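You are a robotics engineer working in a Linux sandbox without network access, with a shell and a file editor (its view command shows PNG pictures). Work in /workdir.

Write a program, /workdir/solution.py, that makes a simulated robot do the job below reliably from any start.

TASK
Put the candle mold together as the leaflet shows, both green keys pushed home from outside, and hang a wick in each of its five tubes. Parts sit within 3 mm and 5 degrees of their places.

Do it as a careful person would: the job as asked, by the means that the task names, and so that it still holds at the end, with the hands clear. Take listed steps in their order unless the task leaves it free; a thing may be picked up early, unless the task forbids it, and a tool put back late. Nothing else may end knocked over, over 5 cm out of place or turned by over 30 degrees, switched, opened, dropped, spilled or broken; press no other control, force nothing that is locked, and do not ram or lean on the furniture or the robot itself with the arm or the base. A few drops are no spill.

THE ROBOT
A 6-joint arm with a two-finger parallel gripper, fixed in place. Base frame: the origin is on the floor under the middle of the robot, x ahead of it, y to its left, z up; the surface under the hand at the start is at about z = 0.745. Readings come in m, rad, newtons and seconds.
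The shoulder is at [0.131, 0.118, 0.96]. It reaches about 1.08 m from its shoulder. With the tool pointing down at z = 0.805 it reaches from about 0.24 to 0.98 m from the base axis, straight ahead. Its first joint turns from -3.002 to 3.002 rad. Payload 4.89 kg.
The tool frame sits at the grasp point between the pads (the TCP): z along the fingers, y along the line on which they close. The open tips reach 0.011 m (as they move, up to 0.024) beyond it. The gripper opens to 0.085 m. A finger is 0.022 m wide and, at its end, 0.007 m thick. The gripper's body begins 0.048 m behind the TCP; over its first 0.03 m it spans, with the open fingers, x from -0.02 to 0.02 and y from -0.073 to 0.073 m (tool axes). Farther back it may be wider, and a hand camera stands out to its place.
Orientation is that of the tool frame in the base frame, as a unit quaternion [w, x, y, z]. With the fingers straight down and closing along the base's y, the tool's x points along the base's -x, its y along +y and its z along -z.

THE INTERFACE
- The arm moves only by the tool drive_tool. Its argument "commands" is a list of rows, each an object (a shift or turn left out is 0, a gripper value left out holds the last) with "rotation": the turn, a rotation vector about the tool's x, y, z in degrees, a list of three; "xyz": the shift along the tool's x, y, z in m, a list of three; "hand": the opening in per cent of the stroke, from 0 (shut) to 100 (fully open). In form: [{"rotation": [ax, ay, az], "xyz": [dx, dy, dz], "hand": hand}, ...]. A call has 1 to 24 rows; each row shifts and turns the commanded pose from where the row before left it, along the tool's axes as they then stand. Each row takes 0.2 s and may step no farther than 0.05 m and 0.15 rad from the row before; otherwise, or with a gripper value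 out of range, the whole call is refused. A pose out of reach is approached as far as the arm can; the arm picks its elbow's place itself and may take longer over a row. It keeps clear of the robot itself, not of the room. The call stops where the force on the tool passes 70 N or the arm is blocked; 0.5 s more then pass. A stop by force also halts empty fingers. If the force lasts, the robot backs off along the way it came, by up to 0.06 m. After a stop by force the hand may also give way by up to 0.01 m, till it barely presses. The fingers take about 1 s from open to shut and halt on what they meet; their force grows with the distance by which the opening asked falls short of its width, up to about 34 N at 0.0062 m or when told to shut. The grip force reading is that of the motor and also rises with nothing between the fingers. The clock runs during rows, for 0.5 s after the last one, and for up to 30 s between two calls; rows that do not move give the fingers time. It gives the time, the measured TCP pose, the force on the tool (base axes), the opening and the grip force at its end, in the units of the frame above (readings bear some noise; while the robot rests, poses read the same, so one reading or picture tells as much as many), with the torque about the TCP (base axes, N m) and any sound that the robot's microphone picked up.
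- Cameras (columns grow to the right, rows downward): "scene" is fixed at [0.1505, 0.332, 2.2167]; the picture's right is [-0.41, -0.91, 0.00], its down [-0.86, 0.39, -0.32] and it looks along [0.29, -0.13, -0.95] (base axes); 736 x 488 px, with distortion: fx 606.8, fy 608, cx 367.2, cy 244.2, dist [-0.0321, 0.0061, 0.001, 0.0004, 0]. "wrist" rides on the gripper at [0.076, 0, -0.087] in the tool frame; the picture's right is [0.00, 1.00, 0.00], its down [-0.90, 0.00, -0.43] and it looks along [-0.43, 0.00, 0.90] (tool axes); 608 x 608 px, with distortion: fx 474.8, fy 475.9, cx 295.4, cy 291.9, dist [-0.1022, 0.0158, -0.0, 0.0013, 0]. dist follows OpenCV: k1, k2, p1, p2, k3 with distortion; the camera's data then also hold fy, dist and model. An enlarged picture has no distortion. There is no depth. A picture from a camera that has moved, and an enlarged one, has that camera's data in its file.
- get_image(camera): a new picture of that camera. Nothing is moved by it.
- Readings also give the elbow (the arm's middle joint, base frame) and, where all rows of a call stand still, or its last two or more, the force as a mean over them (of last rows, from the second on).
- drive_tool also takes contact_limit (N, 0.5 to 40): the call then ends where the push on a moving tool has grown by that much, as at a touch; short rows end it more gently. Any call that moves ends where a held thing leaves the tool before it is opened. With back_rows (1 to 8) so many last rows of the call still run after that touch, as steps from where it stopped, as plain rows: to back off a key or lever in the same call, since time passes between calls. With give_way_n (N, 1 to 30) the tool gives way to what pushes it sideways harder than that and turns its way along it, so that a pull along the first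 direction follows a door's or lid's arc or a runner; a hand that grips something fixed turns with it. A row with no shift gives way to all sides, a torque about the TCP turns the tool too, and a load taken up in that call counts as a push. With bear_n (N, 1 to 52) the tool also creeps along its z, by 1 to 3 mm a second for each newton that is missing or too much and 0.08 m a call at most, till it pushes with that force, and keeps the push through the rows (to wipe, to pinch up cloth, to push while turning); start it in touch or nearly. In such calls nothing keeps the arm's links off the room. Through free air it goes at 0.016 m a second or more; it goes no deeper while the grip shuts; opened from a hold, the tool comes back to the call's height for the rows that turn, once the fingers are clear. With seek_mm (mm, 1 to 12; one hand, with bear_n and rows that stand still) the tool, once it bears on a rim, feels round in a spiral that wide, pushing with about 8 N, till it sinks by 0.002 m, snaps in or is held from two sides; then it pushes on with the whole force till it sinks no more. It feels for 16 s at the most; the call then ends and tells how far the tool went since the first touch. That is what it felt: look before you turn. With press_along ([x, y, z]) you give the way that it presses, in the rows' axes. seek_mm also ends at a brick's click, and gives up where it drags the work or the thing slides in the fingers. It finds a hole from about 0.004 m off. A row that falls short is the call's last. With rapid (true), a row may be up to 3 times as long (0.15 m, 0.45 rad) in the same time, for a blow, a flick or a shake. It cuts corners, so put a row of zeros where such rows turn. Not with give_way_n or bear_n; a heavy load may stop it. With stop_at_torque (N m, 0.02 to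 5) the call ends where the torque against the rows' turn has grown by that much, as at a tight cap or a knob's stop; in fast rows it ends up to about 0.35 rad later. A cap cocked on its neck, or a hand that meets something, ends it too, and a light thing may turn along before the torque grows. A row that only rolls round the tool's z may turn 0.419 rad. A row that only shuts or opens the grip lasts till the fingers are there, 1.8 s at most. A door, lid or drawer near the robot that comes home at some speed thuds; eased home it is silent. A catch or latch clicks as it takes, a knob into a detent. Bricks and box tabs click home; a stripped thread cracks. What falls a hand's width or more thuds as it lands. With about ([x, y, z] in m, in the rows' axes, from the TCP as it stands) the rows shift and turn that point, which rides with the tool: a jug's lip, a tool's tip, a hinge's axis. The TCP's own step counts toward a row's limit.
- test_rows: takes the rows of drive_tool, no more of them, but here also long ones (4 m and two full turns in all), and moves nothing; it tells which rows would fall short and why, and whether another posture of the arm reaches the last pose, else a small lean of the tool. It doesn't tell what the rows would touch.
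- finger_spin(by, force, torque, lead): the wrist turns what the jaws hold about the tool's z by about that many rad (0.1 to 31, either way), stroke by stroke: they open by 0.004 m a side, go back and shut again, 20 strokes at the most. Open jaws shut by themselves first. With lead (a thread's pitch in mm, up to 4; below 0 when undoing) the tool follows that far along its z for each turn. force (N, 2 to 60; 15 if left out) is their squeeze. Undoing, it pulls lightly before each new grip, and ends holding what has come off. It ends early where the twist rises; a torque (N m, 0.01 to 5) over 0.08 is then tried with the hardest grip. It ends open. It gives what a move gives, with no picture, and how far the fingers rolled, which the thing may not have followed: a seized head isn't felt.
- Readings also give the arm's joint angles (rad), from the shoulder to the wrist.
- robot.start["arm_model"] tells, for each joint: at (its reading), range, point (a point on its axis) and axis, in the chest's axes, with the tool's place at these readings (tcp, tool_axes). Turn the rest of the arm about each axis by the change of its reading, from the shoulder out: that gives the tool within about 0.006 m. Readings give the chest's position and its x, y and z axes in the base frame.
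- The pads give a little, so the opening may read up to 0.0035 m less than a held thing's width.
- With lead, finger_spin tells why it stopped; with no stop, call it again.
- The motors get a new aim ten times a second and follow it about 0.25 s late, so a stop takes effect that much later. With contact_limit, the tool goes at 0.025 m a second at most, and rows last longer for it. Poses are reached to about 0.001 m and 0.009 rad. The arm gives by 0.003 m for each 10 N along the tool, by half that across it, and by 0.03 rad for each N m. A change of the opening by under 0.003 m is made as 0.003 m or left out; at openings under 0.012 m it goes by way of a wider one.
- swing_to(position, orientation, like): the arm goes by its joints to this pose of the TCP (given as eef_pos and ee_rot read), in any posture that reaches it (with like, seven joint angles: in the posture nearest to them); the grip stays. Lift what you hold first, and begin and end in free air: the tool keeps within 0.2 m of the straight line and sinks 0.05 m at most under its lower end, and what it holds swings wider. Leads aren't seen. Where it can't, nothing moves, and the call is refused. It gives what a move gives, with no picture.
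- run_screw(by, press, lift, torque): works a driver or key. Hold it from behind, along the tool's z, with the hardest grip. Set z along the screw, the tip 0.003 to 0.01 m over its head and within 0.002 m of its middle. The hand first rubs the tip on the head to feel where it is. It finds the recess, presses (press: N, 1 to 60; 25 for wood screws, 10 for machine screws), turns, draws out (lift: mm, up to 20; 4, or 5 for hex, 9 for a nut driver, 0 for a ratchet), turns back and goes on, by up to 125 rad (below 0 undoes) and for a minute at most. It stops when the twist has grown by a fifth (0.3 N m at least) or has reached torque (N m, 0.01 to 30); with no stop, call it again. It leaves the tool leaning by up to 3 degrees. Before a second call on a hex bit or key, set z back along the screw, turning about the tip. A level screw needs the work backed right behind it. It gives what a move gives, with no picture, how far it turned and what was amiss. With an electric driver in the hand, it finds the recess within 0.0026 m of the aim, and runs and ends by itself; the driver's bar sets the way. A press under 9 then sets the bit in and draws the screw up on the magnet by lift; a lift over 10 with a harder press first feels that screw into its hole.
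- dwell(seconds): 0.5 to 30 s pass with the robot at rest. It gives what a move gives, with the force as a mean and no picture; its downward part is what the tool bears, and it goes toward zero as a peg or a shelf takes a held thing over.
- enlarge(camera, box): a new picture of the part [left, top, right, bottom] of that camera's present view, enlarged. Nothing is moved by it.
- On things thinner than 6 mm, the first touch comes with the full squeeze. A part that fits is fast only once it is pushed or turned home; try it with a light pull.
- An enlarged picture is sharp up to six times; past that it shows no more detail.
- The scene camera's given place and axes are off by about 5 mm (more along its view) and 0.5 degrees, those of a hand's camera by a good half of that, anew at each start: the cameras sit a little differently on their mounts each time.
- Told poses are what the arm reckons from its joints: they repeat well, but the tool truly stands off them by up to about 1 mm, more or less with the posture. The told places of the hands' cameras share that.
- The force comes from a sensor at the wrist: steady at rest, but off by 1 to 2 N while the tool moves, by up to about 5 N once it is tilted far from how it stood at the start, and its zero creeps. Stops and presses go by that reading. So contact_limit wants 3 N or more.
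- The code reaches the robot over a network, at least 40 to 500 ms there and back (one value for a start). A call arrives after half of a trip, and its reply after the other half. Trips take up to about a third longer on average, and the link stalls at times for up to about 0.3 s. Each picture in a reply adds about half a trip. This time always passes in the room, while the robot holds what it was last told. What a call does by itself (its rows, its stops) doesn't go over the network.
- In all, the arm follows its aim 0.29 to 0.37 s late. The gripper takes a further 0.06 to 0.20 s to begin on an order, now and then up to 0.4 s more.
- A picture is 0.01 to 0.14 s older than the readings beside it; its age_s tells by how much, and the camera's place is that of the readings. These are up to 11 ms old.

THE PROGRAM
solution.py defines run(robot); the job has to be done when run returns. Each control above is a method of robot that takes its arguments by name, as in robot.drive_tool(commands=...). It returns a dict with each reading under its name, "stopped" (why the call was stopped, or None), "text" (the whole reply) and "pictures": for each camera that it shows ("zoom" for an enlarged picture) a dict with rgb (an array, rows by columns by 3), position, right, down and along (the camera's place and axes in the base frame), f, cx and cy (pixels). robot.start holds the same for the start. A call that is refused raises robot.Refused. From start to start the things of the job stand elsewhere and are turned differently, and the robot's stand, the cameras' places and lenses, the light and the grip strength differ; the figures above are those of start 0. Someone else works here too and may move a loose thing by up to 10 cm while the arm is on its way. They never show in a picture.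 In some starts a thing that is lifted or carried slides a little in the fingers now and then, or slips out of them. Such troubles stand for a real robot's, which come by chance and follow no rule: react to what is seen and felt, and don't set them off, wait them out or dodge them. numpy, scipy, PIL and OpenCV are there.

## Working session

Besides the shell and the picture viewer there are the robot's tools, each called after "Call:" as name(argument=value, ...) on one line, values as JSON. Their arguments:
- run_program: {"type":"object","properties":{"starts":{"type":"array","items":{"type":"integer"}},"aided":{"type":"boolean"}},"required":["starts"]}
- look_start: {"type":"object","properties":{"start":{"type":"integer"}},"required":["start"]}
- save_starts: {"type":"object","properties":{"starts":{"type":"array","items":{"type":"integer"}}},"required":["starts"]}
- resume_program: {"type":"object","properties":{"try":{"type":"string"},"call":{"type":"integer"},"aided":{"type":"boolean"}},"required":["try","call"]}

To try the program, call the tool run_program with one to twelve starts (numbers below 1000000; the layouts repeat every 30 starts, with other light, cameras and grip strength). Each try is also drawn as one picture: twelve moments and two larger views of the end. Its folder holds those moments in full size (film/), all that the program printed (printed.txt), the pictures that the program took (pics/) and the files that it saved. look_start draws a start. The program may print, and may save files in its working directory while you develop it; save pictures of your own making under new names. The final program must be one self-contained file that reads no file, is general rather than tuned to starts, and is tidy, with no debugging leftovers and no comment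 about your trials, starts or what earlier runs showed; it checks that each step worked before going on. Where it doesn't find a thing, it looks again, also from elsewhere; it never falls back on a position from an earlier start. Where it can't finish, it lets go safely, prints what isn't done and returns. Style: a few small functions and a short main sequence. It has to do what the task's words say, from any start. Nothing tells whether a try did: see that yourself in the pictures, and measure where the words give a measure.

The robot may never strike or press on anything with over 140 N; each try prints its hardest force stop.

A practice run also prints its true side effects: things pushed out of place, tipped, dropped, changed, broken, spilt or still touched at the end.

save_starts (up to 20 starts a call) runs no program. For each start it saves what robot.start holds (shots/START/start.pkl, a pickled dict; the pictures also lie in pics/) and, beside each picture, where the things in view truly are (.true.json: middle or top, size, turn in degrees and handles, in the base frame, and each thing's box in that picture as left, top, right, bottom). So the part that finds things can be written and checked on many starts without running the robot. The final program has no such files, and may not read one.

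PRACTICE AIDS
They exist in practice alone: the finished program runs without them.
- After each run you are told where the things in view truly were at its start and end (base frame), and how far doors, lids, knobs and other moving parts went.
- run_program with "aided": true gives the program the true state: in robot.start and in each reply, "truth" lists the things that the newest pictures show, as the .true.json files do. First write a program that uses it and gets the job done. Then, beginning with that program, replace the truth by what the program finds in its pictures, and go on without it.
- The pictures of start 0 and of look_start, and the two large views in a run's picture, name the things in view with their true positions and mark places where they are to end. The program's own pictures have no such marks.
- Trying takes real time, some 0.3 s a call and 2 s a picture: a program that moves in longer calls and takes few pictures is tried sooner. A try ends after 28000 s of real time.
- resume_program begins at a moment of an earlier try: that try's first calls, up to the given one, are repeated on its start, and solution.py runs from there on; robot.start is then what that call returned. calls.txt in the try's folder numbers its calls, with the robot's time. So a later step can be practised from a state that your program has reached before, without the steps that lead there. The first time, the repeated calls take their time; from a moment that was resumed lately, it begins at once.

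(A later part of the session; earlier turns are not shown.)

```bash
cd /workdir; grep -n "^ *10[0-3]" runs/023_start55/calls.txt | cut -c1-300; python3 pv.py 023_start55 97 99 105 cols=3; cat src/e_arm.py
```

```text
100:100 243.8 s drive_tool
101:101 245.7 s drive_tool
102:102 247.2 s drive_tool
103:103 251.8 s drive_tool


# ---------------------------------------------------------------- the arm

def blend(A, B, share):
    spin = Rotation.from_matrix(A[:3, :3].T @ B[:3, :3]).as_rotvec()
    return pose(A[:3, 3] + share * (B[:3, 3] - A[:3, 3]), A[:3, :3] @ cv2.Rodrigues(share * spin)[0])


def between(A, B, step):
    """Evenly spaced poses on the straight way from A to B, without A."""
    distance, rotation = gap(A, B)
    count = int(max(1, np.ceil(distance / step), np.ceil(rotation / 8)))
    return [blend(A, B, i / count) for i in range(1, count + 1)]


class Kinematics:
    """The arm's joints, as robot.start describes them."""

    def __init__(self, start):
        model = start["arm_model"]
        self.used = [i for i, axis in enumerate(model["axis"]) if np.any(axis)]
        chest = np.array(start["chest position"], float)
        self.rest, self.limits, axes, points = (np.array(model[k], float)[self.used]
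                                                for k in ("at", "range", "axis", "point"))
        self.axes, self.points = unit(axes), points + chest
        self.tool = frame(chest + model["tcp"], model["tool_axes"][2], model["tool_axes"][0])

    def forward(self, q):
        """The tool's pose, and each joint's point and axis."""
        T, points, axes = np.eye(4), [], []
        for point, axis, change in zip(self.points, self.axes, q - self.rest):
            points.append(apply(T, point))
            axes.append(T[:3, :3] @ axis)
            rot = cv2.Rodrigues(axis * change)[0]
            T = T @ pose(point - rot @ point, rot)
        return T @ self.tool, np.array(points), np.array(axes)

    def solve(self, T, margin=0.0):
        """Joint angles for the pose in the start's kind of posture, or None if it is out of easy reach
        or comes within the margin (rad) of that."""
        swing = heading(T[:3, 3] - self.points[0]) - heading(self.tool[:3, 3] - self.points[0])
        roll = heading(T[:3, 1]) - heading(self.tool[:3, 1]) - swing
        q = self.rest + np.radians([swing, 0, 0, 0, 0, -roll])
        for _ in range(25):
            now, points, axes = self.forward(q)
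            error = np.r_[T[:3, 3] - now[:3, 3], cv2.Rodrigues(T[:3, :3] @ now[:3, :3].T)[0].ravel()]
            if np.abs(error).max() < 2e-4:
                q[5] = (q[5] + np.pi) % (2 * np.pi) - np.pi
                leeway = [*(q - self.limits[:, 0] - 0.04), *(self.limits[:, 1] - q - 0.04), q[2] - 0.24, abs(np.sin(q[4])) - 0.33]
                return q if min(leeway) > margin else None
            J = np.hstack([np.cross(axes, now[:3, 3] - points), axes]).T
            step = J.T @ np.linalg.solve(J @ J.T + 1e-4 * np.eye(6), error)
            q = q + step / max(1.0, np.abs(step).max() / 0.5)
            if q[2] < 0.1:
                break
        return None

    def spheres(self, q):
        """The middles of balls, 6 cm in radius, that cover the forearm and the wrist."""
        T, points, _ = self.forward(q)
        chain = [points[2], points[3], points[4], apply(T, (0, 0, -0.242))]
        return np.vstack([np.linspace(a, b, n) for a, b, n in zip(chain, chain[1:], (8, 4, 4))])


class Trouble(Exception):
    """A step did not work."""


class Arm:
    """Moves the hand and takes pictures. `hand` is where it is and `aim` where it was last told to be,
    both by the wrist camera's reckoning."""

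    def __init__(self, robot):
        self.robot = robot
        self.joints = Kinematics(robot.start)
        self.mount, self.wood = np.eye(4), None
        self.offsets = [np.zeros(6)]
        self.note(robot.start)
        self.aim = self.hand

    def note(self, reply):
        w, x, y, z = reply["ee_rot"]
        self.reading = pose(reply["eef_pos"], Rotation.from_quat([x, y, z, w]).as_matrix())
        bias = twist(np.mean(self.offsets[-12:], axis=0))
        self.hand = pose(self.reading[:3, 3] + bias[:3, 3], bias[:3, :3] @ self.reading[:3, :3])
        self.q = np.array(reply["joint angles"])[self.joints.used]
        CALLS[0] += 1  # DBG
        self.width, self.force, self.stopped = reply["width"], np.array(reply["contact_force"]), reply["stopped"]

    def follow(self, path, step=45 * MM, **options):
        """Drives through the poses and comes to rest; returns False if something stopped the hand."""
        poses = [self.aim] + [T for A, B in zip([self.aim, *path], path) for T in between(A, B, step)]
        poses += [path[-1]] * (1 if step < 10 * MM else 3)
        force = self.force
        for first in range(0, len(poses) - 1, 24):
            batch = poses[first:first + 25]
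            moves = [inv(A) @ B for A, B in zip(batch, batch[1:])]
            self.note(self.robot.drive_tool(commands=[
                {"xyz": M[:3, 3].tolist(), "rotation": Rotation.from_matrix(M[:3, :3]).as_rotvec(True).tolist()}
                for M in moves], **options))
            log("    drive", len(moves), options or "", "off", (self.hand[:3, 3] - batch[-1][:3, 3]) / MM, "%.2f" % gap(self.hand, batch[-1])[1], "F", self.force, (self.stopped or "")[:70 if self.stopped and "as much as" in self.stopped else 300], level=2)  # DBG
            if self.stopped:
                self.aim = self.hand
                return False
        pushed = np.linalg.norm(self.force - force) > 3
        self.aim = blend(path[-1], self.hand, 0 if pushed else 0.25 if gap(path[-1], self.hand)[0] < 1.3 * MM else 0.8)
        return True

    def go(self, *path, step=45 * MM, **options):
        """Like follow, for a way that has to be free."""
        if not self.follow(path, step, **options):
            raise Trouble(f"the hand was stopped: {self.stopped}")

    def grip(self, width):
        for _ in range(3):
            self.note(self.robot.drive_tool(commands=[{"hand": float(np.clip(100 * width / STROKE, 0, 100))}, {}]))
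            log("    grip %.1f -> %.1f" % (width / MM, self.width / MM), "F", self.force, self.stopped or "", level=2)  # DBG
            if not self.stopped:
                break
            self.aim = self.hand
        return self.width

    def look(self):
        view = View(self.robot.get_image(camera="wrist")["pictures"]["wrist"], self.mount, self.wood)
        self.hand = view.told @ inv(LENS)
        CALLS[0] += 1  # DBG
        spin = cv2.Rodrigues(self.hand[:3, :3] @ self.reading[:3, :3].T)[0].ravel()
        self.offsets.append(np.r_[self.hand[:3, 3] - self.reading[:3, 3], spin])
        log("    look #%d" % CALLS[0], level=2)  # DBG
        view.blinds = [(hand_at(self.width, True).grown(1.5 * MM), self.hand)]
        return view


def tool_down(bearing, pitch=0.0):
    """Fingers down, the camera looking toward the bearing; pitch swings the fingers that way, too."""
    return turn("z", bearing) @ turn("y", 180 - pitch)


def viewpoint(target, bearing, slant, distance):
    """The hand's pose for seeing the target from `slant` degrees off the vertical."""
    T = tool_down(bearing, slant - 15)
    sight = T[:3, :3] @ (-np.sin(np.radians(15)), 0, np.cos(np.radians(15)))
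    return pose(np.asarray(target) - distance * sight - T[:3, :3] @ LENS[:3, 3], T[:3, :3])
```

View /workdir/v/a.png

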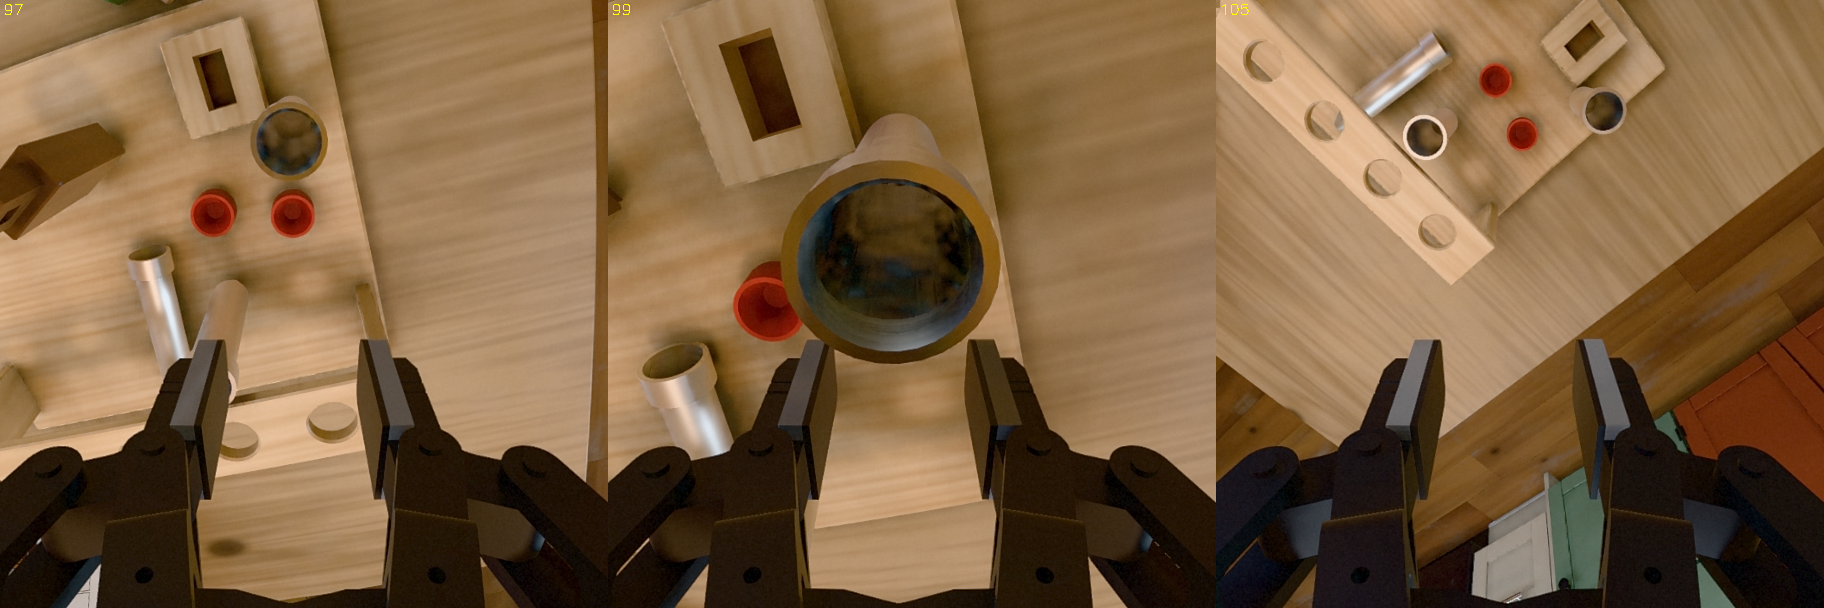

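```bash
cd /workdir; cat src/a_geo.py src/b_models.py src/c_view.py
```

```text
import collections
import contextlib
import copy
import functools
import itertools

import cv2
import numpy as np
from scipy import fft, ndimage
from scipy.spatial import ConvexHull
from scipy.spatial.transform import Rotation

MM = 0.001
FAR = 30 * MM
UP = np.array([0.0, 0.0, 1.0])


# ---------------------------------------------------------------- poses (4 x 4 matrices)

def pose(p=(0, 0, 0), rot=None):
    T = np.eye(4)
    T[:3, 3] = p
    if rot is not None:
        T[:3, :3] = rot
    return T


def turn(axis, degrees):
    return pose(rot=Rotation.from_euler(axis, degrees, degrees=True).as_matrix())


def shift(x=0.0, y=0.0, z=0.0):
    return pose((x, y, z))


def twist(v):
    """The pose for a shift v[:3] and a rotation vector v[3:]."""
    return pose(v[:3], cv2.Rodrigues(np.array(v[3:], float))[0])


def inv(T):
    return pose(-T[:3, :3].T @ T[:3, 3], T[:3, :3].T)


def apply(T, points):
    return np.asarray(points) @ T[:3, :3].T + T[:3, 3]


def unit(v):
    return v / (np.linalg.norm(v, axis=-1, keepdims=True) + 1e-12)


def heading(v):
    return np.degrees(np.arctan2(v[1], v[0]))


def angle(a, b):
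    return np.degrees(np.arccos(np.clip(unit(a) @ unit(b), -1, 1)))


def gap(A, B):
    """The distance (m) and the turn (degrees) between two poses."""
    cosine = (np.trace(A[:3, :3].T @ B[:3, :3]) - 1) / 2
    return np.linalg.norm(A[:3, 3] - B[:3, 3]), np.degrees(np.arccos(np.clip(cosine, -1, 1)))


def frame(p, z, x):
    """The pose at p with the given z axis and its x axis as near to x as can be."""
    z = unit(np.asarray(z, float))
    y = unit(np.cross(z, x))
    return pose(p, np.column_stack([np.cross(y, z), y, z]))


# ---------------------------------------------------------------- shapes (sizes in mm)

def box(x, y, z, bevel=0.0):
    """The corners of a box with the given ranges and bevelled edges."""
    corners = np.array(list(itertools.product(x, y, z)), float)
    inward = np.sign(corners.mean(0) - corners) * bevel
    return np.vstack([corners + inward * (1 - keep) for keep in np.eye(3)])


def ring(r, z, x=0.0, y=0.0, n=32):
    a = np.arange(n) * 2 * np.pi / n
    return np.column_stack([x + r * np.cos(a), y + r * np.sin(a), np.full(n, float(z))])


def lathe(*radii_and_heights):
    return np.vstack([ring(r, z) for r, z in radii_and_heights])


def oblong(half_x, half_y, z, x=0.0, y=0.0):
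    return np.array([[x + i * half_x, y + j * half_y, z] for i, j in ((1, 1), (-1, 1), (-1, -1), (1, -1))], float)


def along_edge(a, b, spacing):
    n = max(1, round(np.linalg.norm(b - a) / spacing))
    return a + np.outer((np.arange(n) + 0.5) / n, b - a)


class Shape:
    """Convex solids and the rims of holes in their faces, with points sampled along all edges."""

    def __init__(self, solids, rims=(), spacing=2.0):
        self.solids = [np.asarray(s, float) * MM for s in solids]
        self.corners = np.vstack(self.solids)
        self.middle = (self.corners.min(0) + self.corners.max(0)) / 2
        self.half = np.ptp(self.corners, axis=0) / 2
        self.radius = np.linalg.norm(self.corners - self.middle, axis=1).max()
        self.balls = np.array([[*s.mean(0), np.linalg.norm(s - s.mean(0), axis=1).max()] for s in self.solids])
        hulls = [ConvexHull(s) for s in self.solids]
        self.planes = [np.unique(h.equations.round(7), axis=0) for h in hulls]
        self.faces = np.vstack(self.planes).T.astype(np.float32)
        self.firsts = np.cumsum([0] + [len(q) for q in self.planes[:-1]])
        rows = [row for i, hull in enumerate(hulls) for row in self.hull_edges(i, hull, spacing * MM)]
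        for loop, normal in rims:
            for a, b in zip(loop * MM, np.roll(loop * MM, 1, 0)):
                rows += [(p, unit(b - a), normal, normal, np.ones(3)) for p in along_edge(a, b, spacing * MM)]
        self.points, self.tangents, self.left, self.right, rim = np.array(rows, float).transpose(1, 0, 2)
        self.rim = rim[:, 0] > 0
        self.wire = np.vstack([self.corners, self.points[~self.rim]])
        self.crease = self.rim | ((self.left * self.right).sum(1) < 0.5)

    def hull_edges(self, index, hull, spacing):
        others = self.planes[:index] + self.planes[index + 1:]
        for i, neighbours in enumerate(hull.neighbors):
            for k, j in enumerate(neighbours):
                left, right = hull.equations[i, :3], hull.equations[j, :3]
                if j > i and left @ right < 0.9999:
                    a, b = hull.points[np.delete(hull.simplices[i], k)]
                    for p in along_edge(a, b, spacing):
                        if all((q[:, :3] @ p + q[:, 3]).max() > 1e-5 for q in others):
                            yield p, unit(b - a), left, right, np.zeros(3)

    def distance(self, points):
        """A lower bound of each point's distance to the shape (in its frame), negative inside."""
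        heights = self.faces[:3].T @ points.T.astype(np.float32) + self.faces[3][:, None]
        return np.min([part.max(0) for part in np.split(heights, self.firsts[1:])], axis=0)

    def gap_to(self, other, T):
        """A lower bound of the gap to another shape that has the pose T in this one's frame; FAR at most."""
        gaps = [FAR]
        for shape, points in ((self, apply(T, other.wire)), (other, apply(inv(T), self.wire))):
            points = points[(np.abs(points - shape.middle) < shape.half + FAR).all(1)]
            gaps.append(shape.distance(points).min(initial=FAR))
        return min(gaps)

    def pieces(self):
        return [Shape([solid / MM], spacing=4) for solid in self.solids]

    def grown(self, margin):
        """A copy that hides what lies within the margin, too."""
        other = copy.copy(self)
        other.planes = [q - (0, 0, 0, margin) for q in self.planes]
        other.balls = self.balls + (0, 0, 0, 2 * margin)
        return other

    def hides(self, points, eye, slack=0.4 * MM):
        """Which points the shape hides from the eye (all in its frame)."""
        rays = unit(eye - points)
        hidden = np.zeros(len(points), bool)
        offsets = self.balls[:, :3] - eye
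        near = (offsets ** 2).sum(1)[:, None] - (offsets @ rays.T) ** 2 < self.balls[:, 3:] ** 2
        for i in np.flatnonzero(near.any(1)):
            q = self.planes[i]
            rate = rays[near[i]] @ q[:, :3].T
            rate[np.abs(rate) < 1e-9] = 1e-9
            t = -(points[near[i]] @ q[:, :3].T + q[:, 3]) / rate
            enter = np.where(rate < 0, t, 0).max(1).clip(0)
            hidden[near[i]] |= np.where(rate > 0, t, np.inf).min(1) > enter + slack
        return hidden


# ---------------------------------------------------------------- the things of the job

TABLE = 0.745
BOARD = TABLE + 12 * MM
PITCH = (-72, -36, 0, 36, 72)
ENDS = (-108, 108)
RACK = (-100, -50, 0, 50, 100)


def rack():
    return [box((-22, 22), (-135, 135), (90, 98)), box((-22, 22), (125, 135), (0, 90)),
            box((-22, 22), (-135, -125), (0, 90))]


def tray(hole, holder, rails=()):
    """A board with a five-hole rack along its back, a holder for a post and maybe rails for the plate;
    z = 0 is the board's top."""
    solids = [box((-200, 35), (-140, 140), (-12, 0)), box((-185, -135), (holder - 22, holder + 22), (0, 17)), *rack()]
    solids += [box((-110, -50), (y - 4, y + 4), (-1, 9.8)) for y in rails]
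    return Shape(solids, [(ring(hole, 98, 0, y), UP) for y in RACK], 4)


def key_hole(side):
    loop = [(6 * side, y, z) for y, z in ((-4.5, 90), (4.5, 90), (4.5, 99.8), (-4.5, 99.8))]
    return np.array(loop, float), np.array([side, 0.0, 0.0])


def cup(squash=1.0):
    """A rubber cup; a grip narrows it along its y axis."""
    scale = (1, squash, 1)
    return Shape([lathe((11.5, 0), (12.5, 1), (12.5, 16)) * scale], [(ring(10.8, 16) * scale, UP)], 2)


SHAPES = {
    "base": Shape([box((-135, 135), (-50, 50), (-18, 0), 1.2)],
                  [(ring(13.2, -1.2, x), UP) for x in PITCH] + [(oblong(7.5, 13.5, 0, x), UP) for x in ENDS], 3),
    "plate": Shape([box((-134, 134), (-28, 28), (-10, 0), 1)],
                   [(ring(12, -1, x), UP) for x in PITCH] + [(oblong(6.6, 13.55, 0, x), UP) for x in ENDS], 3),
    "cup": cup(),
    "post": Shape([box((-11, 11), (-18, 18), (0, 80), 0.8),
                   np.vstack([oblong(7, 13, 0), oblong(7, 13, -10), oblong(5, 11, -12)]),
                   np.vstack([oblong(6, 13, 80), oblong(6, 13, 110), oblong(3, 10, 113)])],
                  [key_hole(1), key_hole(-1)], 2),
    "key": Shape([box((-12.4, 0), (-7, 7), (0, 20), 1),
                  np.vstack([box((0, 20), (-4, 4), (0.2, 8.3)), box((20, 22), (-2, 2), (0.2, 6.3))])], spacing=1),
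    "tube": Shape([lathe((4, 0), (11, 16), (11, 94)), lathe((13.5, 94), (13.5, 106))], [(ring(11.3, 106), UP)], 3),
    "mouth": Shape([lathe((13.5, 104), (13.5, 106))], [(ring(11.3, 106), UP)], 3),
    "wick": Shape([box((-15, 15), (-4.5, 4.5), (0, 14.3), 1.5), box((-7, 7), (-4, 4), (-7, 2), 1.5),
                   np.vstack([ring(1.3, 0, n=12), ring(1.3, -85, n=12)])], [(ring(2.3, 14.8, n=12), UP)], 1.5),
    "rack": Shape(rack(), spacing=8),
    "tube tray": tray(12, 80),
    "wick tray": tray(10, -80, (-54, 54)),
    "leaflet": Shape([apply(turn("y", 30), box((0, 3), (-210, 210), (0, 300)))], spacing=8),
}


# ---------------------------------------------------------------- the hand

LENS = shift(76.3 * MM, 0, -86.6 * MM) @ turn("z", 90) @ turn("x", -25.49)
STROKE = 85 * MM


def fingertip(width):
    """How far the fingertips reach beyond the TCP at this opening."""
    return (np.sqrt(57.5 ** 2 - (width / MM / 2 - 5.7) ** 2) - 33) * MM


def prism(half_x, *corners):
    return np.array([(x, y, z) for x in (-half_x, half_x) for y, z in corners], float)


@functools.lru_cache(maxsize=None)
def hand_shape(width_mm, fingers_only=False):
    h, t = width_mm / 2, fingertip(width_mm * MM) / MM
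    crank = 30.6 - 83.5j + 31.8 * np.exp(1j * (0.67 - 0.8 * width_mm / 85))
    y, z = crank.real, crank.imag
    finger = [box((-11, 11), (h, h + 7), (t - 38, t)),
              prism(8, (h + 7, t - 5), (h + 12.5, t - 9), (h + 12.5, t - 40), (h + 7, t - 40)),
              prism(20, (h + 1, t - 40), (h + 7, t - 35), (h + 14, t - 40), (20, -80), (7, -77)),
              prism(14, (h + 10, t - 30), (h + 28, t - 41), (h + 32, t - 48), (y + 7, z), (y + 3, z - 7), (30, -92))]
    solids = finger + [s * (1, -1, 1) for s in finger]
    solids.append(prism(21, (-22, -48), (22, -48), (44, -75), (44, -90), (-44, -90), (-44, -75)))
    if not fingers_only:
        solids += [np.vstack([ring(41, z, n=12) for z in (-80, -200)]), box((-52, -20), (-19, 19), (-117, -76)),
                   box((60, 101), (-17, 17), (-124, -78)), box((35, 60), (-7, 7), (-125, -98))]
    return Shape(solids, spacing=5)


def hand_at(width, fingers_only=False):
    return hand_shape(int(round(width / MM)), fingers_only)


# ---------------------------------------------------------------- pictures and model fitting

class View:
    """A picture with its camera. `mount` corrects the told camera pose, `wood` is the table's hue
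    and `blinds` are things in front."""

    def __init__(self, picture, mount=np.eye(4), wood=None):
        self.rgb = np.ascontiguousarray(picture["rgb"])
        smooth = cv2.GaussianBlur(self.rgb.astype(np.float32), (0, 0), 0.8)
        self.lab = cv2.cvtColor(smooth / 255, cv2.COLOR_RGB2Lab)
        red, green, blue = np.log(smooth + 6).transpose(2, 0, 1)
        hue = np.stack([red - green, green - blue, (red + green + blue) / 3])
        few = hue[:, ::3, ::3].reshape(3, -1).T
        wooden = (few > (0.1, 0.15, 4) if wood is None else np.abs(few - wood) < (0.08, 0.14, 0.7)).all(1)
        self.wood = np.median(few[wooden], 0) if wood is None or wooden.mean() > 0.1 else wood
        self.hue = (hue - self.wood[:, None, None]).astype(np.float16)
        self.size = np.array(self.rgb.shape[1::-1])
        self.focal = np.array([picture["f"], picture.get("fy", picture["f"])])
        self.centre = np.array([picture["cx"], picture["cy"]]) - 0.5
        self.dist = np.array(picture.get("dist", np.zeros(5)), float)
        self.told = frame(picture["position"], picture["along"], picture["right"])
        self.blinds = []
        self.remount(mount)

    def remount(self, mount):
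        self.camera = self.told @ mount
        self.eye = self.camera[:3, 3]

    def project(self, points, camera=None):
        camera = (self.camera if camera is None else camera).astype(points.dtype)
        x, y, z = camera[:3, :3].T @ points.reshape(-1, 3).T - (camera[:3, 3] @ camera[:3, :3])[:, None]
        z = np.maximum(z, np.maximum(np.abs(x), np.abs(y)) / 1.5 + 1e-6)
        x, y = x / z, y / z
        k1, k2, p1, p2, k3 = self.dist.tolist()
        r2 = x * x + y * y
        radial = 1 + r2 * (k1 + r2 * (k2 + r2 * k3)) + 2 * p1 * y + 2 * p2 * x
        (fx, fy), (cx, cy) = self.focal.tolist(), self.centre.tolist()
        pixels = np.stack([(x * radial + p2 * r2) * fx + cx, (y * radial + p1 * r2) * fy + cy], -1)
        return pixels.reshape(*points.shape[:-1], 2)

    def rays(self, pixels):
        xy = ((np.asarray(pixels, float) - self.centre) / self.focal).reshape(-1, 1, 2)
        xy = cv2.undistortPoints(xy, np.eye(3), self.dist).reshape(-1, 2)
        return unit(np.column_stack([xy, np.ones(len(xy))]) @ self.camera[:3, :3].T)

    def on_level(self, pixels, z):
        rays = self.rays(pixels)
        return self.eye + rays * ((z - self.eye[2]) / np.minimum(rays[:, 2], -1e-3))[:, None]

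    def pixel_size(self, points):
        return np.maximum((points - self.eye) @ self.camera[:3, 2], 0.01) / self.focal[0]

    def sees(self, points, others=()):
        pixels = self.project(points)
        seen = ((pixels > 3) & (pixels < self.size - 4)).all(1)
        for shape, T in [*self.blinds, *others]:
            if seen.any():
                seen[seen] = ~shape.hides((points[seen] - T[:3, 3]) @ T[:3, :3], (self.eye - T[:3, 3]) @ T[:3, :3])
        return seen

    def silhouette(self, things):
        image = np.zeros(self.size[::-1], np.uint8)
        for shape, T in things:
            for solid in shape.solids:
                corners = apply(T, solid)
                corners = corners[(corners - self.eye) @ self.camera[:3, 2] > 0.01]
                if len(corners) > 2:
                    cv2.fillConvexPoly(image, cv2.convexHull(self.project(corners).round().astype(np.int32)), 1)
        return image > 0


def sample(image, pixels):
    pixels = pixels.astype(np.float32)
    return cv2.remap(image, pixels[..., 0], pixels[..., 1], cv2.INTER_LINEAR, borderMode=cv2.BORDER_REPLICATE)


def visible_edges(view, shape, T, others=()):
    """The indices of the shape's edge points that show in the view."""
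    eye = apply(inv(T), view.eye)
    sight = unit(eye - shape.points)
    left, right = (sight * shape.left).sum(1), (sight * shape.right).sum(1)
    shown = np.where(shape.rim, left > 0.15, (left * right < 0) | (shape.crease & (left > 0) & (right > 0)))
    index = np.flatnonzero(shown)
    lifted = shape.points + MM * np.where(shape.rim[:, None], 1.5 * shape.left, 0.2 * sight)
    index = index[~shape.hides(lifted[index], eye)]
    return index[view.sees(apply(T, shape.points[index]), others)]


def match_edges(view, shape, T, reach, others=()):
    """For each visible edge point: the point, its normal in the picture, the best picture edge
    within `reach` (m) along that normal, and that edge's strength."""
    index = visible_edges(view, shape, T, others)
    if len(index) < 3:
        return np.zeros((0, 3)), np.zeros((0, 2)), np.zeros((0, 2)), np.zeros(0)
    points = apply(T, shape.points[index])
    pixels = view.project(points)
    along = unit(view.project(points + 1e-4 * shape.tangents[index] @ T[:3, :3].T) - pixels)
    normal = along[:, ::-1] * (1, -1)
    span = max(2.0, reach / np.median(view.pixel_size(points)))
    stride = max(0.7, span / 10)
    steps = np.arange(-int(span / stride) - 2, int(span / stride) + 3) * stride
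    lines = pixels[:, None] + steps[None, :, None] * normal[:, None]
    colour = sum(sample(view.lab, lines + k * along[:, None]) for k in (-1.5, 0, 1.5)) / 3
    slope = np.linalg.norm(colour[:, 2:] - colour[:, :-2], axis=2)
    before, here, after = slope[:, :-2], slope[:, 1:-1], slope[:, 2:]
    peaks = np.where((here >= before) & (here > after), here, 0)
    best = (np.sqrt(peaks) * np.exp(-0.7 * (steps[2:-2] / span) ** 2)).argmax(1)
    pick = np.arange(len(best)), best
    fraction = (0.5 * (before - after) / np.minimum(before - 2 * here + after, -1e-6))[pick].clip(-1, 1)
    offset = steps[2:-2][best] + fraction * stride
    return shape.points[index], normal, pixels + offset[:, None] * normal, peaks[pick]


def edge_errors(view, T, match, camera=None):
    points, normal, found, _ = match
    points = apply(T, points)
    return ((view.project(points, camera) - found) * normal).sum(1) * view.pixel_size(points)


def robust_step(errors, count, weight, scale, stiffness):
    """Minimises errors(v) over v by reweighted least squares on its linearisation at 0."""
    e = errors(np.zeros(count))
    J = np.column_stack([(errors(1e-5 * d) - e) / 1e-5 for d in np.eye(count)])
    v = np.zeros(count)
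    for _ in range(4):
        w = weight / (1 + ((e + J @ v) / scale) ** 2) ** 2
        v = -np.linalg.solve(J.T @ (J * w[:, None]) + np.diag(stiffness), J.T @ (w * e))
    return v


FLAT = (0, 1, 5)
LEVEL = (0, 1, 2, 5)
FREE = (0, 1, 2, 3, 4, 5)


def refine(views, shape, T, reaches=(3, 2, 1, 1), free=FREE, others=(), axes=None, damping=0.1):
    """Moves the shape, along and about the free ones of the axes, till its edges lie on the pictures' edges.
    The reaches are search widths in mm; the damping holds back moves that hardly show."""
    grain = np.array([view.pixel_size(T[:3, 3]) for view in views])
    for reach in reaches:
        matches = [match_edges(view, shape, T, reach * MM, others) for view in views]
        weight = np.concatenate([m[3].clip(0, 6) / 6 * share for m, share in zip(matches, grain.min() / grain)])
        if weight.sum() < 5:
            break
        centre = pose(apply(T, shape.middle), axes)

        def moved(v):
            return centre @ twist(np.eye(6)[:, free] @ v) @ inv(centre) @ T

        def errors(v):
            trial = moved(v)
            return np.concatenate([edge_errors(view, trial, m) for view, m in zip(views, matches)])

        stiffness = (np.repeat([1, shape.radius ** 2], 3) * damping)[list(free)]
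        T = moved(robust_step(errors, len(free), weight, 0.7 * reach * MM, stiffness))
    return T


def edge_hits(views, shape, T, tolerance=0.6, others=()):
    """For each of the shape's visible edge points, how well (0 to 1) it lies on a picture edge."""
    hits = []
    for view in views:
        limit = max(tolerance * MM, view.pixel_size(T[:3, 3]))
        match = match_edges(view, shape, T, 2.5 * limit, others)
        hits.append((np.abs(edge_errors(view, T, match)) < limit) * (match[3] / 4).clip(0, 1))
    return np.concatenate(hits)


def support(views, shape, T, tolerance=0.6, others=()):
    hits = edge_hits(views, shape, T, tolerance, others)
    return hits.sum() / (len(hits) + 8)


def calibrate(views, shape, T):
    """The camera's mount, and the pose of a level shape, on which all the views agree."""
    mount = np.eye(4)
    for reaches in ((10, 7, 4, 2), (3, 2), (1.5,), (1,), (0.7,)):
        matches = [match_edges(view, shape, refine([view], shape, T, reaches[:-1], FLAT), reaches[-1] * MM)
                   for view in views]

        def moved(v):
            return T @ twist([*v[:3], 0, 0, v[3]]), mount @ twist(v[4:])

        def errors(v):
            trial, lens = moved(v)
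            return np.concatenate([edge_errors(view, trial, m, view.told @ lens) for view, m in zip(views, matches)])

        weight = np.concatenate([m[3] for m in matches]).clip(0, 6) / 6
        T, mount = moved(robust_step(errors, 10, weight, 0.5 * reaches[0] * MM, np.full(10, 1e-3)))
        for view in views:
            view.remount(mount)
    return mount, T
```

```bash
cd /workdir; cat src/d_find.py src/d_parts.py
```

```text
# ---------------------------------------------------------------- finding things

def level_outline(shape, z):
    """The shape's edge points at the height z, and their directions as doubled complex angles."""
    keep = (np.abs(shape.points[:, 2] - z) < 1.3 * MM) & (np.abs(shape.tangents[:, 2]) < 0.1)
    weight = np.where(shape.rim[keep], 1.0, 0.7)
    return shape.points[keep, :2] @ (1, 1j), weight * (shape.tangents[keep, :2] @ (1, 1j)) ** 2


def edge_map(view, z, centre, radius, cell):
    """The picture's edges on the level z as doubled complex directions, and the map's corner."""
    ticks = np.arange(-radius, radius, cell)
    x, y = np.meshgrid(centre[0] + ticks, centre[1] + ticks)
    pixels = view.project(np.stack([x, y, np.full_like(x, z)], -1))
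    inside = ((pixels > 0) & (pixels < view.size - 1)).all(-1)
    image = cv2.GaussianBlur(sample(view.lab, pixels), (0, 0), 0.8)
    gx, gy = (cv2.Sobel(image, cv2.CV_32F, *d, scale=0.125) for d in ((1, 0), (0, 1)))
    doubled = -((gx + 1j * gy) ** 2).sum(-1)
    return inside * doubled / (np.abs(doubled) + 2.0), complex(x[0, 0], y[0, 0])


def find_outline(view, outline, z, centre, radius, yaws, count, cell=2.5 * MM):
    """The best places (x, y, yaw) for a level outline within the radius round the centre."""
    points, directions = outline
    edges, corner = edge_map(view, z, centre, radius, cell)
    size = [fft.next_fast_len(n + int(np.abs(points).max() / cell)) for n in edges.shape]
    spectrum = fft.fft2(edges.astype(np.complex64), size)
    best, best_yaw = np.zeros(edges.shape), np.zeros(edges.shape)
    for yaw in yaws:
        spin = np.exp(1j * np.radians(yaw))
        cells = np.round(points * spin / cell)
        kernel = np.zeros(size, np.complex64)
        np.add.at(kernel, (cells.imag.astype(int), cells.real.astype(int)), directions * spin ** 2)
        score = fft.ifft2(spectrum * fft.fft2(kernel).conj()).real[:len(edges), :len(edges)]
        best_yaw[score > best] = yaw
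        best = np.maximum(best, score)
    rows, columns = np.nonzero((best == cv2.dilate(best, np.ones((7, 7)))) & (best > 0))
    order = np.argsort(-best[rows, columns])[:count]
    return [(corner.real + c * cell, corner.imag + r * cell, best_yaw[r, c])
            for r, c in zip(rows[order], columns[order])]


def find_flat(views, kind, centre, radius):
    """The pose of the base or of a tray and its support, searched for in the first view."""
    shape = SHAPES[kind]
    z = TABLE - shape.corners[:, 2].min()
    starts = []
    for level in {0.0, shape.corners[:, 2].max()}:
        points, directions = level_outline(shape, level)
        middle = (points.real.min() + points.real.max()) / 2
        places = find_outline(views[0], (points - middle, directions), z + level, centre, radius, range(0, 180, 2), 4)
        starts += [shift(x, y, z) @ turn("z", yaw + flip) @ shift(-middle) for x, y, yaw in places for flip in (0, 180)]
    poses = [refine(views, shape, T, (6, 4, 3, 2), FLAT) for T in starts] or [shift(*centre)]
    T = max(poses, key=lambda T: (edge_hits(views, shape, T, 1.5) - 0.35).sum())
    return support(views, shape, T, 1.5), T


# What each kind of thing looks like, by its redness, yellowness and lightness relative to the wood.
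COLOURS = {
    "cup": lambda red, yellow, light: red > 0.7,
    "key": lambda red, yellow, light: red < -0.65,
    "cloth": lambda red, yellow, light: red < -0.55,
    "post": lambda red, yellow, light: (red > 0.15) & (red < 0.7) & (light < -0.55),
    "plate": lambda red, yellow, light: (red > 0.14) & (red < 0.6) & (yellow > 0.25) & (light > -0.95),
    "wick": lambda red, yellow, light: (abs(red) < 0.15) & (yellow + 0.4 * light > 0.25) & (yellow > 0.08),
    "mouth": lambda red, yellow, light: (red < 0.18) & (light + 0.6 * np.minimum(yellow, 0) < -0.5),
    "tube": lambda red, yellow, light: (red < 0) & (yellow < -0.12) & (light > -0.5),
    "base": lambda red, yellow, light: (red < -0.22) & (red > -0.7) & (yellow < -0.2),
    "leaflet": lambda red, yellow, light: (red < -0.1) & (yellow < -0.22) & (light > -0.1),
}
LOOKALIKES = {"key": ("cloth", "leaflet"), "wick": ("cloth",), "tube": ("base", "leaflet", "tube"), "post": ("plate",),
              "leaflet": ("base",)}
LOG = []  # DBG
# The ways in which each kind may rest: turns about its x axis, and about its y axis.
RESTS = {"cup": ((0, 40, 90, 180), ()), "key": ((0, 45, 90, 180, 270, 315), (25, -25, -90)), "post": ((0, 90, 180), (90,)),
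         "wick": ((0, 95), (100,)), "tube": ((88.5,), ())}
RANDOM = np.random.default_rng(0)


@functools.lru_cache(maxsize=None)
def coloured_points(kind, count=70):
    """Points of the shape that show the kind's colour from any side."""
    shape = SHAPES[kind]
    if kind == "mouth":
        return np.vstack([ring(4, 106, n=6), ring(9.5, 106, n=12)]) * MM
    if kind == "leaflet":
        sheet = itertools.product([0], np.linspace(-200, 200, 11), np.linspace(0, 290, 7))
        return apply(turn("y", 30), list(sheet)) * MM
    if kind == "tube":
        return np.vstack([ring(3, z, n=3) for z in range(6, 106, 5)]) * MM
    solids = {"wick": shape.solids[:1], "post": shape.solids[::2]}.get(kind, shape.solids)
    corners = np.vstack(solids)
    points = RANDOM.uniform(corners.min(0), corners.max(0), (4000, 3))
    depth = -shape.distance(points)
    if kind == "plate":
        depth[np.abs(points[:, 1]) < 15 * MM] = 0
    return points[depth > 0.5 * MM][:count]


def evidence(view, kind, known=()):
    """An image: 1 where the kind's colour shows, -1 where it does not, 0 where known things may interfere."""
    explained, tall = list(view.blinds), []
    for thing in known:
        if thing.looks == kind or thing.kind in LOOKALIKES.get(kind, ()):
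            explained.append((SHAPES.get(thing.looks, thing.shape), thing.T))
        elif thing.kind in ("post", "tube", "tube tray", "wick tray") and kind not in ("mouth", "wick"):
            tall.append((SHAPES["rack"] if thing.kind.endswith("tray") else thing.shape, thing.T))
    image = np.where(COLOURS[kind](*view.hue), 1, np.where(view.silhouette(tall), -0.2, -1)).astype(np.float32)
    image[cv2.dilate(view.silhouette(explained).astype(np.uint8), np.ones((3, 3))) > 0] = 0
    if kind == "mouth":
        racks = view.silhouette((SHAPES["rack"], thing.T @ shift(z=z)) for thing in known
                                for z in (0, 12 * MM) if thing.kind == "tube tray")
        image[view.silhouette(bodies(thing for thing in known if thing.kind == "leaflet")) & ~racks] = 0
    if kind == "key":
        _, labels, stats, middles = cv2.connectedComponentsWithStats((COLOURS[kind](*view.hue)).astype(np.uint8))
        widths = np.sqrt(stats[:, cv2.CC_STAT_AREA]) * view.pixel_size(view.on_level(middles, TABLE))
        image[(widths > 45 * MM)[labels] & (labels > 0)] = 0
    if kind in ("cloth", "leaflet"):
        image = cv2.morphologyEx(image, cv2.MORPH_CLOSE, np.ones((41, 41)))
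    image[[0, -1]] = image[:, [0, -1]] = 0
    return image


def vote(views, images, points):
    """The sum of all views' evidence at the points (any array of at least two points in rows)."""
    flat = points.reshape(-1, points.shape[-2], 3).astype(np.float32)
    return sum(sample(image, view.project(flat)) for view, image in zip(views, images)).reshape(points.shape[:-1])


def climb(views, images, kind, seed, rest=np.eye(4), tumble=0.0):
    """Poses near the seed, each improved by trial till its points lie on the colour; the best first."""
    points = coloured_points(kind)
    middle, size = points.mean(0), np.linalg.norm(points - points.mean(0), axis=1).max()
    rot = np.array([turn("z", yaw) @ rest for yaw in RANDOM.uniform(0, 30) + np.arange(0, 360, 30)])[:, :3, :3]
    place = np.tile(seed, (len(rot), 1))
    for spread in (0.4, 0.3, 0.2, 0.15, 0.1, 0.1, 0.07, 0.05, 0.03, 0.03):
        noise = RANDOM.normal(0, spread, (len(rot), 16, 6)) * (size, size, size, tumble, tumble, 0.7)
        noise[:, 0] = 0
        rots = Rotation.from_rotvec(noise[..., 3:].reshape(-1, 3)).as_matrix().reshape(-1, 16, 3, 3) @ rot[:, None]
        places = place[:, None] + noise[..., :3]
        clouds = (points - middle) @ rots.swapaxes(-1, -2) + places[:, :, None]
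        sunk = (TABLE - clouds[..., 2].min(-1)).clip(0)
        places[..., 2] += sunk
        clouds[..., 2] += sunk[..., None]
        leaning = np.linalg.norm(rots[..., 2, :] - rest[2, :3], axis=-1)
        scores = vote(views, images, clouds).mean(-1) / len(views) - 0.3 * leaning
        order = np.argsort(-scores.max(1))
        pick = order, scores.argmax(1)[order]
        rot, place = rots[pick], places[pick]
    return [(score, pose(p - r @ middle, r)) for score, p, r in zip(scores[pick], place, rot)]


class Thing:
    """Something on the table. A part of the mold that is in its place has that slot's number;
    a key that sits in its post may still stand proud of it."""

    def __init__(self, kind, T, shape=None):
        self.kind, self.T = kind, T
        self.shape = shape or SHAPES[kind]
        self.slot, self.parked = None, False
        self.proud, self.pushes = None, 0

    @property
    def loose(self):
        return self.kind in HOLDS and self.slot is None

    @property
    def middle(self):
        return apply(self.T, self.shape.middle)

    @property
    def upright(self):
        return angle(self.T[:3, 2], UP) < 8

    @property
    def looks(self):
        """The colour and shape to know it by: a standing tube mirrors the wood and shows only its mouth."""
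        return "mouth" if self.kind == "tube" and self.upright else self.kind

    @property
    def comfort(self):
        """The gap that the hand likes to keep: wide for what tips over or is known only roughly."""
        tippy = self.kind in ("tube", "post") and self.upright and self.slot is None
        steady = self.kind in ("base", "plate") or self.slot is not None
        return (25 if self.kind == "leaflet" else 16 if tippy else 3 if steady else 6) * MM

    def overlaps(self, other):
        points = apply(inv(other.T) @ self.T, coloured_points(self.looks))
        return other.kind not in ("base", "plate", "cloth") and (other.shape.distance(points) < 0.5 * MM).mean() > 0.3


def bodies(things):
    return [(thing.shape, thing.T) for thing in things]


def alike(kind, A, B):
    """Whether two poses of this kind of thing are nearly the same, symmetry aside."""
    axes = {"key": (0, 2), "post": (0, 2), "wick": (0, 2), "plate": (0, 2)}.get(kind, (2,))
    cosines = [A[:3, i] @ B[:3, i] if i == 2 or kind == "key" else abs(A[:3, i] @ B[:3, i]) for i in axes]
    middle = SHAPES[kind].middle
    return min(cosines) > 0.92 and np.linalg.norm(apply(A, middle) - apply(B, middle)) < 6 * MM


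def colour_share(views, kind, T, others=()):
    """The share of the thing's visible points that show its colour."""
    points = apply(T, coloured_points(kind))
    shown = [COLOURS[kind](*view.hue[:, *view.project(points[view.sees(points, others)]).round().astype(int).T[::-1]])
             for view in views]
    return np.concatenate(shown).sum() / (sum(map(len, shown)) + 2)


def flipped(kind, T):
    """The pose with the ends swapped; a post keeps its body in place."""
    middle = shift(z=40 * MM) if kind == "post" else pose(SHAPES[kind].middle)
    return T @ middle @ turn("x", 180) @ inv(middle)


def cup_end_fits(view, T, others):
    """1 if the end that a cup turns to the camera looks as it should (hollow or flat), -1 if not, 0 if none shows."""
    facing = unit(view.eye - apply(T, SHAPES["cup"].middle)) @ T[:3, 2]
    points = apply(T, np.vstack([ring(r, 16 * (facing > 0), n=12) for r in (3, 5.5, 8, 9)]) * MM)
    if abs(facing) < 0.5 or not view.sees(points, others).all():
        return 0
    light = np.log(sample(view.rgb[..., 0].astype(np.float32), view.project(points)[None]) + 6)
    return np.sign(facing * (np.ptp(np.percentile(light, (12, 88))) - 0.15))


def along_streaks(views, images, T):
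    """Poses of a wick that keep its toggle's place and lay its rod along thin pale streaks in the pictures."""
    toggle = coloured_points("wick")
    centre, ways = apply(T, toggle.mean(0)), unit(RANDOM.normal(size=(12000, 3)))
    pale = [COLOURS["tube"](*view.hue).astype(np.float32) for view in views]
    streaks = [cv2.GaussianBlur(image, (0, 0), 2) - cv2.GaussianBlur(image, (0, 0), 7) for image in pale]
    rods = centre + ways[:, None] * np.linspace(0.02, 0.09, 10)[:, None]
    scores = vote(views, streaks, rods).mean(1) - (rods[:, -1, 2] < TABLE - 3 * MM)
    for _ in range(3):
        way = ways[scores.argmax()]
        scores[ways @ way > 0.95] = -np.inf
        spun = [frame(centre, -way, T[:3, 0]) @ turn("z", a) @ pose(-toggle.mean(0)) for a in range(0, 180, 15)]
        yield max(spun, key=lambda S: vote(views, images, apply(S, toggle)[None]).mean())


def rests(kind):
    return [turn(axis, a) for axis, angles in zip("xy", RESTS.get(kind, ((0,), ()))) for a in angles]


def levelled(kind, T):
    """The nearest pose in which the thing rests flat on one of its faces, or None if it is far from all."""
    up = T[2, :3]
    faces = [sign * axis for axis in np.eye(3) for sign in (1, -1)]
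    if kind in ("cup", "tube", "mouth"):
        faces = [UP, -UP, unit(unit(up * (1, 1, 0)) + (0.025 * UP if kind == "tube" else 0))]
    face = max(faces, key=lambda f: f @ up)
    if angle(face, up) > 16:
        return None
    spin = unit(np.cross(face, up)) * np.radians(angle(face, up))
    middle = pose(SHAPES[kind].middle)
    return T @ middle @ twist([0, 0, 0, *spin]) @ inv(middle)


Fit = collections.namedtuple("Fit", "merit score T level")


def polish(views, kind, T, reaches, others, level):
    """Refines a pose, held level or free, and rates it: merit ranks rival poses, a score over 1 is a sure find."""
    shape = SHAPES[kind]
    T = refine(views, shape, T, reaches, LEVEL if level else FREE, others)
    sunk = max(0.0, TABLE - 2 * MM - apply(T, shape.corners)[:, 2].min())
    colour = colour_share(views, kind, T, others) - 40 * sunk
    hits = edge_hits(views, shape, T, others=others)
    merit = (hits - 0.3).sum().clip(0) * colour * (1 if not level else 1.35 if kind == "cup" else 1.12)
    return Fit(merit, hits.sum() / (len(hits) + 8) + 0.5 * colour, T, level)


def settle(views, kind, T, others, reaches=(4, 3, 2, 1.5, 1)):
    """The better of the free and the level fit that start from this pose."""
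    fits = [] if kind == "mouth" else [polish(views, kind, T, reaches, others, False)]
    flat = levelled(kind, fits[0].T if fits else T)
    if flat is not None:
        fits.append(polish(views, kind, flat, reaches, others, True))
    return max(fits, key=lambda f: f.merit)


def fit(views, images, kind, seed, others):
    """The pose of a thing of this kind at the seed that suits the pictures best."""
    shape, fits = SHAPES[kind], []
    reach = np.array([1, 0.7, 0.5]) * (8 if kind in ("plate", "post", "tube") else 4)
    for tumble in (0, 0.6, 0.6):
        trials = [trial for rest in rests(kind) for trial in climb(views, images, kind, seed, rest, tumble)]
        top, starts = max(score for score, _ in trials), []
        for score, T in sorted(trials, key=lambda trial: -trial[0]):
            if score > top - 0.25 and len(starts) < 16 and not any(alike(kind, T, other) for other in starts):
                starts.append(T)
        rough = [polish(views, kind, T, reach, others, not tumble) for T in starts]
        starts = [f.T for f in sorted(rough, key=lambda f: -f.merit)[:4]]
        if kind in ("plate", "post", "tube"):
            length = np.eye(3)[np.ptp(shape.corners, axis=0).argmax()]
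            starts += [starts[0] @ pose(slide * MM * length) for slide in (-16, -8, 8, 16)]
        if kind in ("post", "tube", "cup"):
            starts.append(flipped(kind, starts[0]))
        if kind == "wick":
            starts += along_streaks(views, images, starts[0])
        fits += [settle(views, kind, T, others) for T in starts]
        best = max(fits, key=lambda f: f.merit)
        if best.score > 1.15 and best.level or best.score < 0.65 or kind == "mouth":
            break
        seed = apply(best.T, coloured_points(kind).mean(0))
    return best


def lattice(centre, radius, low, high, cell=6):
    """Points that fill the room round the centre, between two heights (mm) over the table."""
    ticks = np.arange(-radius, radius, cell * MM)
    heights = TABLE + np.arange(low, high, cell) * MM
    z, x, y = np.meshgrid(heights, centre[0] + ticks, centre[1] + ticks, indexing="ij")
    return np.stack([x, y, z], -1).astype(np.float32)


def find_cloth(views, centre, radius):
    """A green heap much larger than a key, as a convex thing, if there is one."""
    grid = lattice(centre, radius, 3, 70)
    images = [evidence(view, "cloth") for view in views]
    green = sum(vote([view], [image], grid) > 0.5 for view, image in zip(views, images))
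    labels, count = ndimage.label((green >= 2) & (vote(views, images, grid) > green - 0.5))
    sizes = np.bincount(labels.ravel(), minlength=2)[1:]
    if sizes.max() < 400:
        return []
    points = grid[labels == sizes.argmax() + 1]
    directions = np.vstack([ring(1, z, n=12) for z in (-2, 0, 0.7, 2.5)])
    corners = points[(points @ directions.T).argmax(0)]
    return [Thing("cloth", pose(points.mean(0)), shape=Shape([(corners - points.mean(0)) / MM], spacing=8))]


def find_leaflet(views, tray, known):
    """The leaflet on its stand behind the trays, near enough to keep the hand off it, if it is there."""
    images = [np.minimum(image, 3 * image) for image in (evidence(view, "leaflet", known) for view in views)]
    sheet, before = coloured_points("leaflet"), np.linspace((-0.02, -0.2, 0), (-0.02, 0.2, 0), 11)
    places = itertools.product(np.arange(0.03, 0.3, 0.015), np.arange(-0.6, 0.05, 0.02), range(-20, 21, 5))
    poses = np.array([tray @ shift(x, y, TABLE - BOARD) @ turn("z", yaw) for x, y, yaw in places])
    votes = vote(views, images, np.vstack([sheet, before]) @ poses[:, :3, :3].swapaxes(1, 2) + poses[:, None, :3, 3])
    T = poses[(votes[:, :len(sheet)].sum(1) - 3 * votes[:, len(sheet):].sum(1)).argmax()]
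    T = refine(views, SHAPES["leaflet"], T, (20, 12, 6, 3), FLAT)
    return [Thing("leaflet", T)] if colour_share(views, "leaflet", T) > 0.4 else []


def tally(views, images, grid, pixels, known):
    """The sum of the evidence at the grid's points; a view has no say on a likely point that is hidden from it."""
    votes = np.array([sample(image, place).ravel() for image, place in zip(images, pixels)])
    likely = np.flatnonzero((votes > 0.5).sum(0) > 1)
    for view, row in zip(views, votes):
        row[likely[~view.sees(grid.reshape(-1, 3)[likely].astype(float), bodies(known))]] = 0
    return votes.sum(0).reshape(grid.shape[:3])


def plausible(views, thing, known):
    """Whether a find shows its colour from two sides, rests on something and is not inside another thing."""
    gaps = [thing.shape.gap_to(other.shape, inv(thing.T) @ other.T) for other in known]
    return (sum(colour_share([view], thing.looks, thing.T, bodies(known)) > 0.25 for view in views) > 1
            and min(apply(thing.T, thing.shape.corners)[:, 2].min() - TABLE, *gaps) < 6 * MM
            and not any(thing.overlaps(other) for other in known))


def detect(views, kind, centre, radius, known, count):
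    """Up to `count` things of the kind round the centre that are not among the known things."""
    grid = lattice(centre, radius, *{"mouth": (102, 126, 4), "tube": (6, 42)}.get(kind, (6, 130)))
    pixels = [view.project(grid.reshape(-1, grid.shape[2], 3)) for view in views]
    found, tried = [], np.zeros(grid.shape[:3], bool)
    for thing in known:
        if thing.kind in ("leaflet", "cloth"):
            distance = thing.shape.distance(apply(inv(thing.T), grid.reshape(-1, 3))).reshape(tried.shape)
            tried |= distance < (50 if thing.kind == "leaflet" and kind == "mouth" else 4) * MM
    for _ in range(count + 6):
        things = known + found
        images = [evidence(view, kind, things) for view in views]
        votes = tally(views, images, grid, pixels, () if kind == "mouth" else things)
        if kind == "mouth":
            votes = ndimage.uniform_filter(votes, (1, 5, 5)) - ndimage.uniform_filter(votes, (1, 11, 11))
        elif kind in ("key", "wick"):
            votes = ndimage.uniform_filter(votes, 2) - (ndimage.uniform_filter(votes, 7) + 1.5).clip(0)
        else:
            votes = ndimage.uniform_filter(votes, 4 if kind == "post" else 3)
        votes[tried] = 0
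        if len(found) == count or votes.max() < {"wick": 0.6, "key": 0.8}.get(kind, 1.1):
            break
        seed = grid.reshape(-1, 3)[votes.argmax()].astype(float)
        near = np.argsort([view.pixel_size(seed) + (not view.sees(seed[None])[0]) for view in views])[:5]
        _, score, T, _ = fit([views[i] for i in near], [images[i] for i in near], kind, seed, bodies(things))
        tried |= np.linalg.norm(grid - seed, axis=-1) < 20 * MM
        LOG.append((kind, seed, votes.max(), score, T))  # DBG
        if kind == "cup" and sum(cup_end_fits(view, T, bodies(things)) for view in views) < 0:
            T = flipped(kind, T)
        thing = Thing("tube" if kind == "mouth" else kind, T)
        if kind in ("cup", "tube") and not thing.upright:
            thing.T = frame(T[:3, 3], T[:3, 2], UP + (1e-3, 0, 0))
        if score > (0.85 if kind == "mouth" else 1.0) and plausible(views, thing, things):
            found.append(thing)
    return found
```

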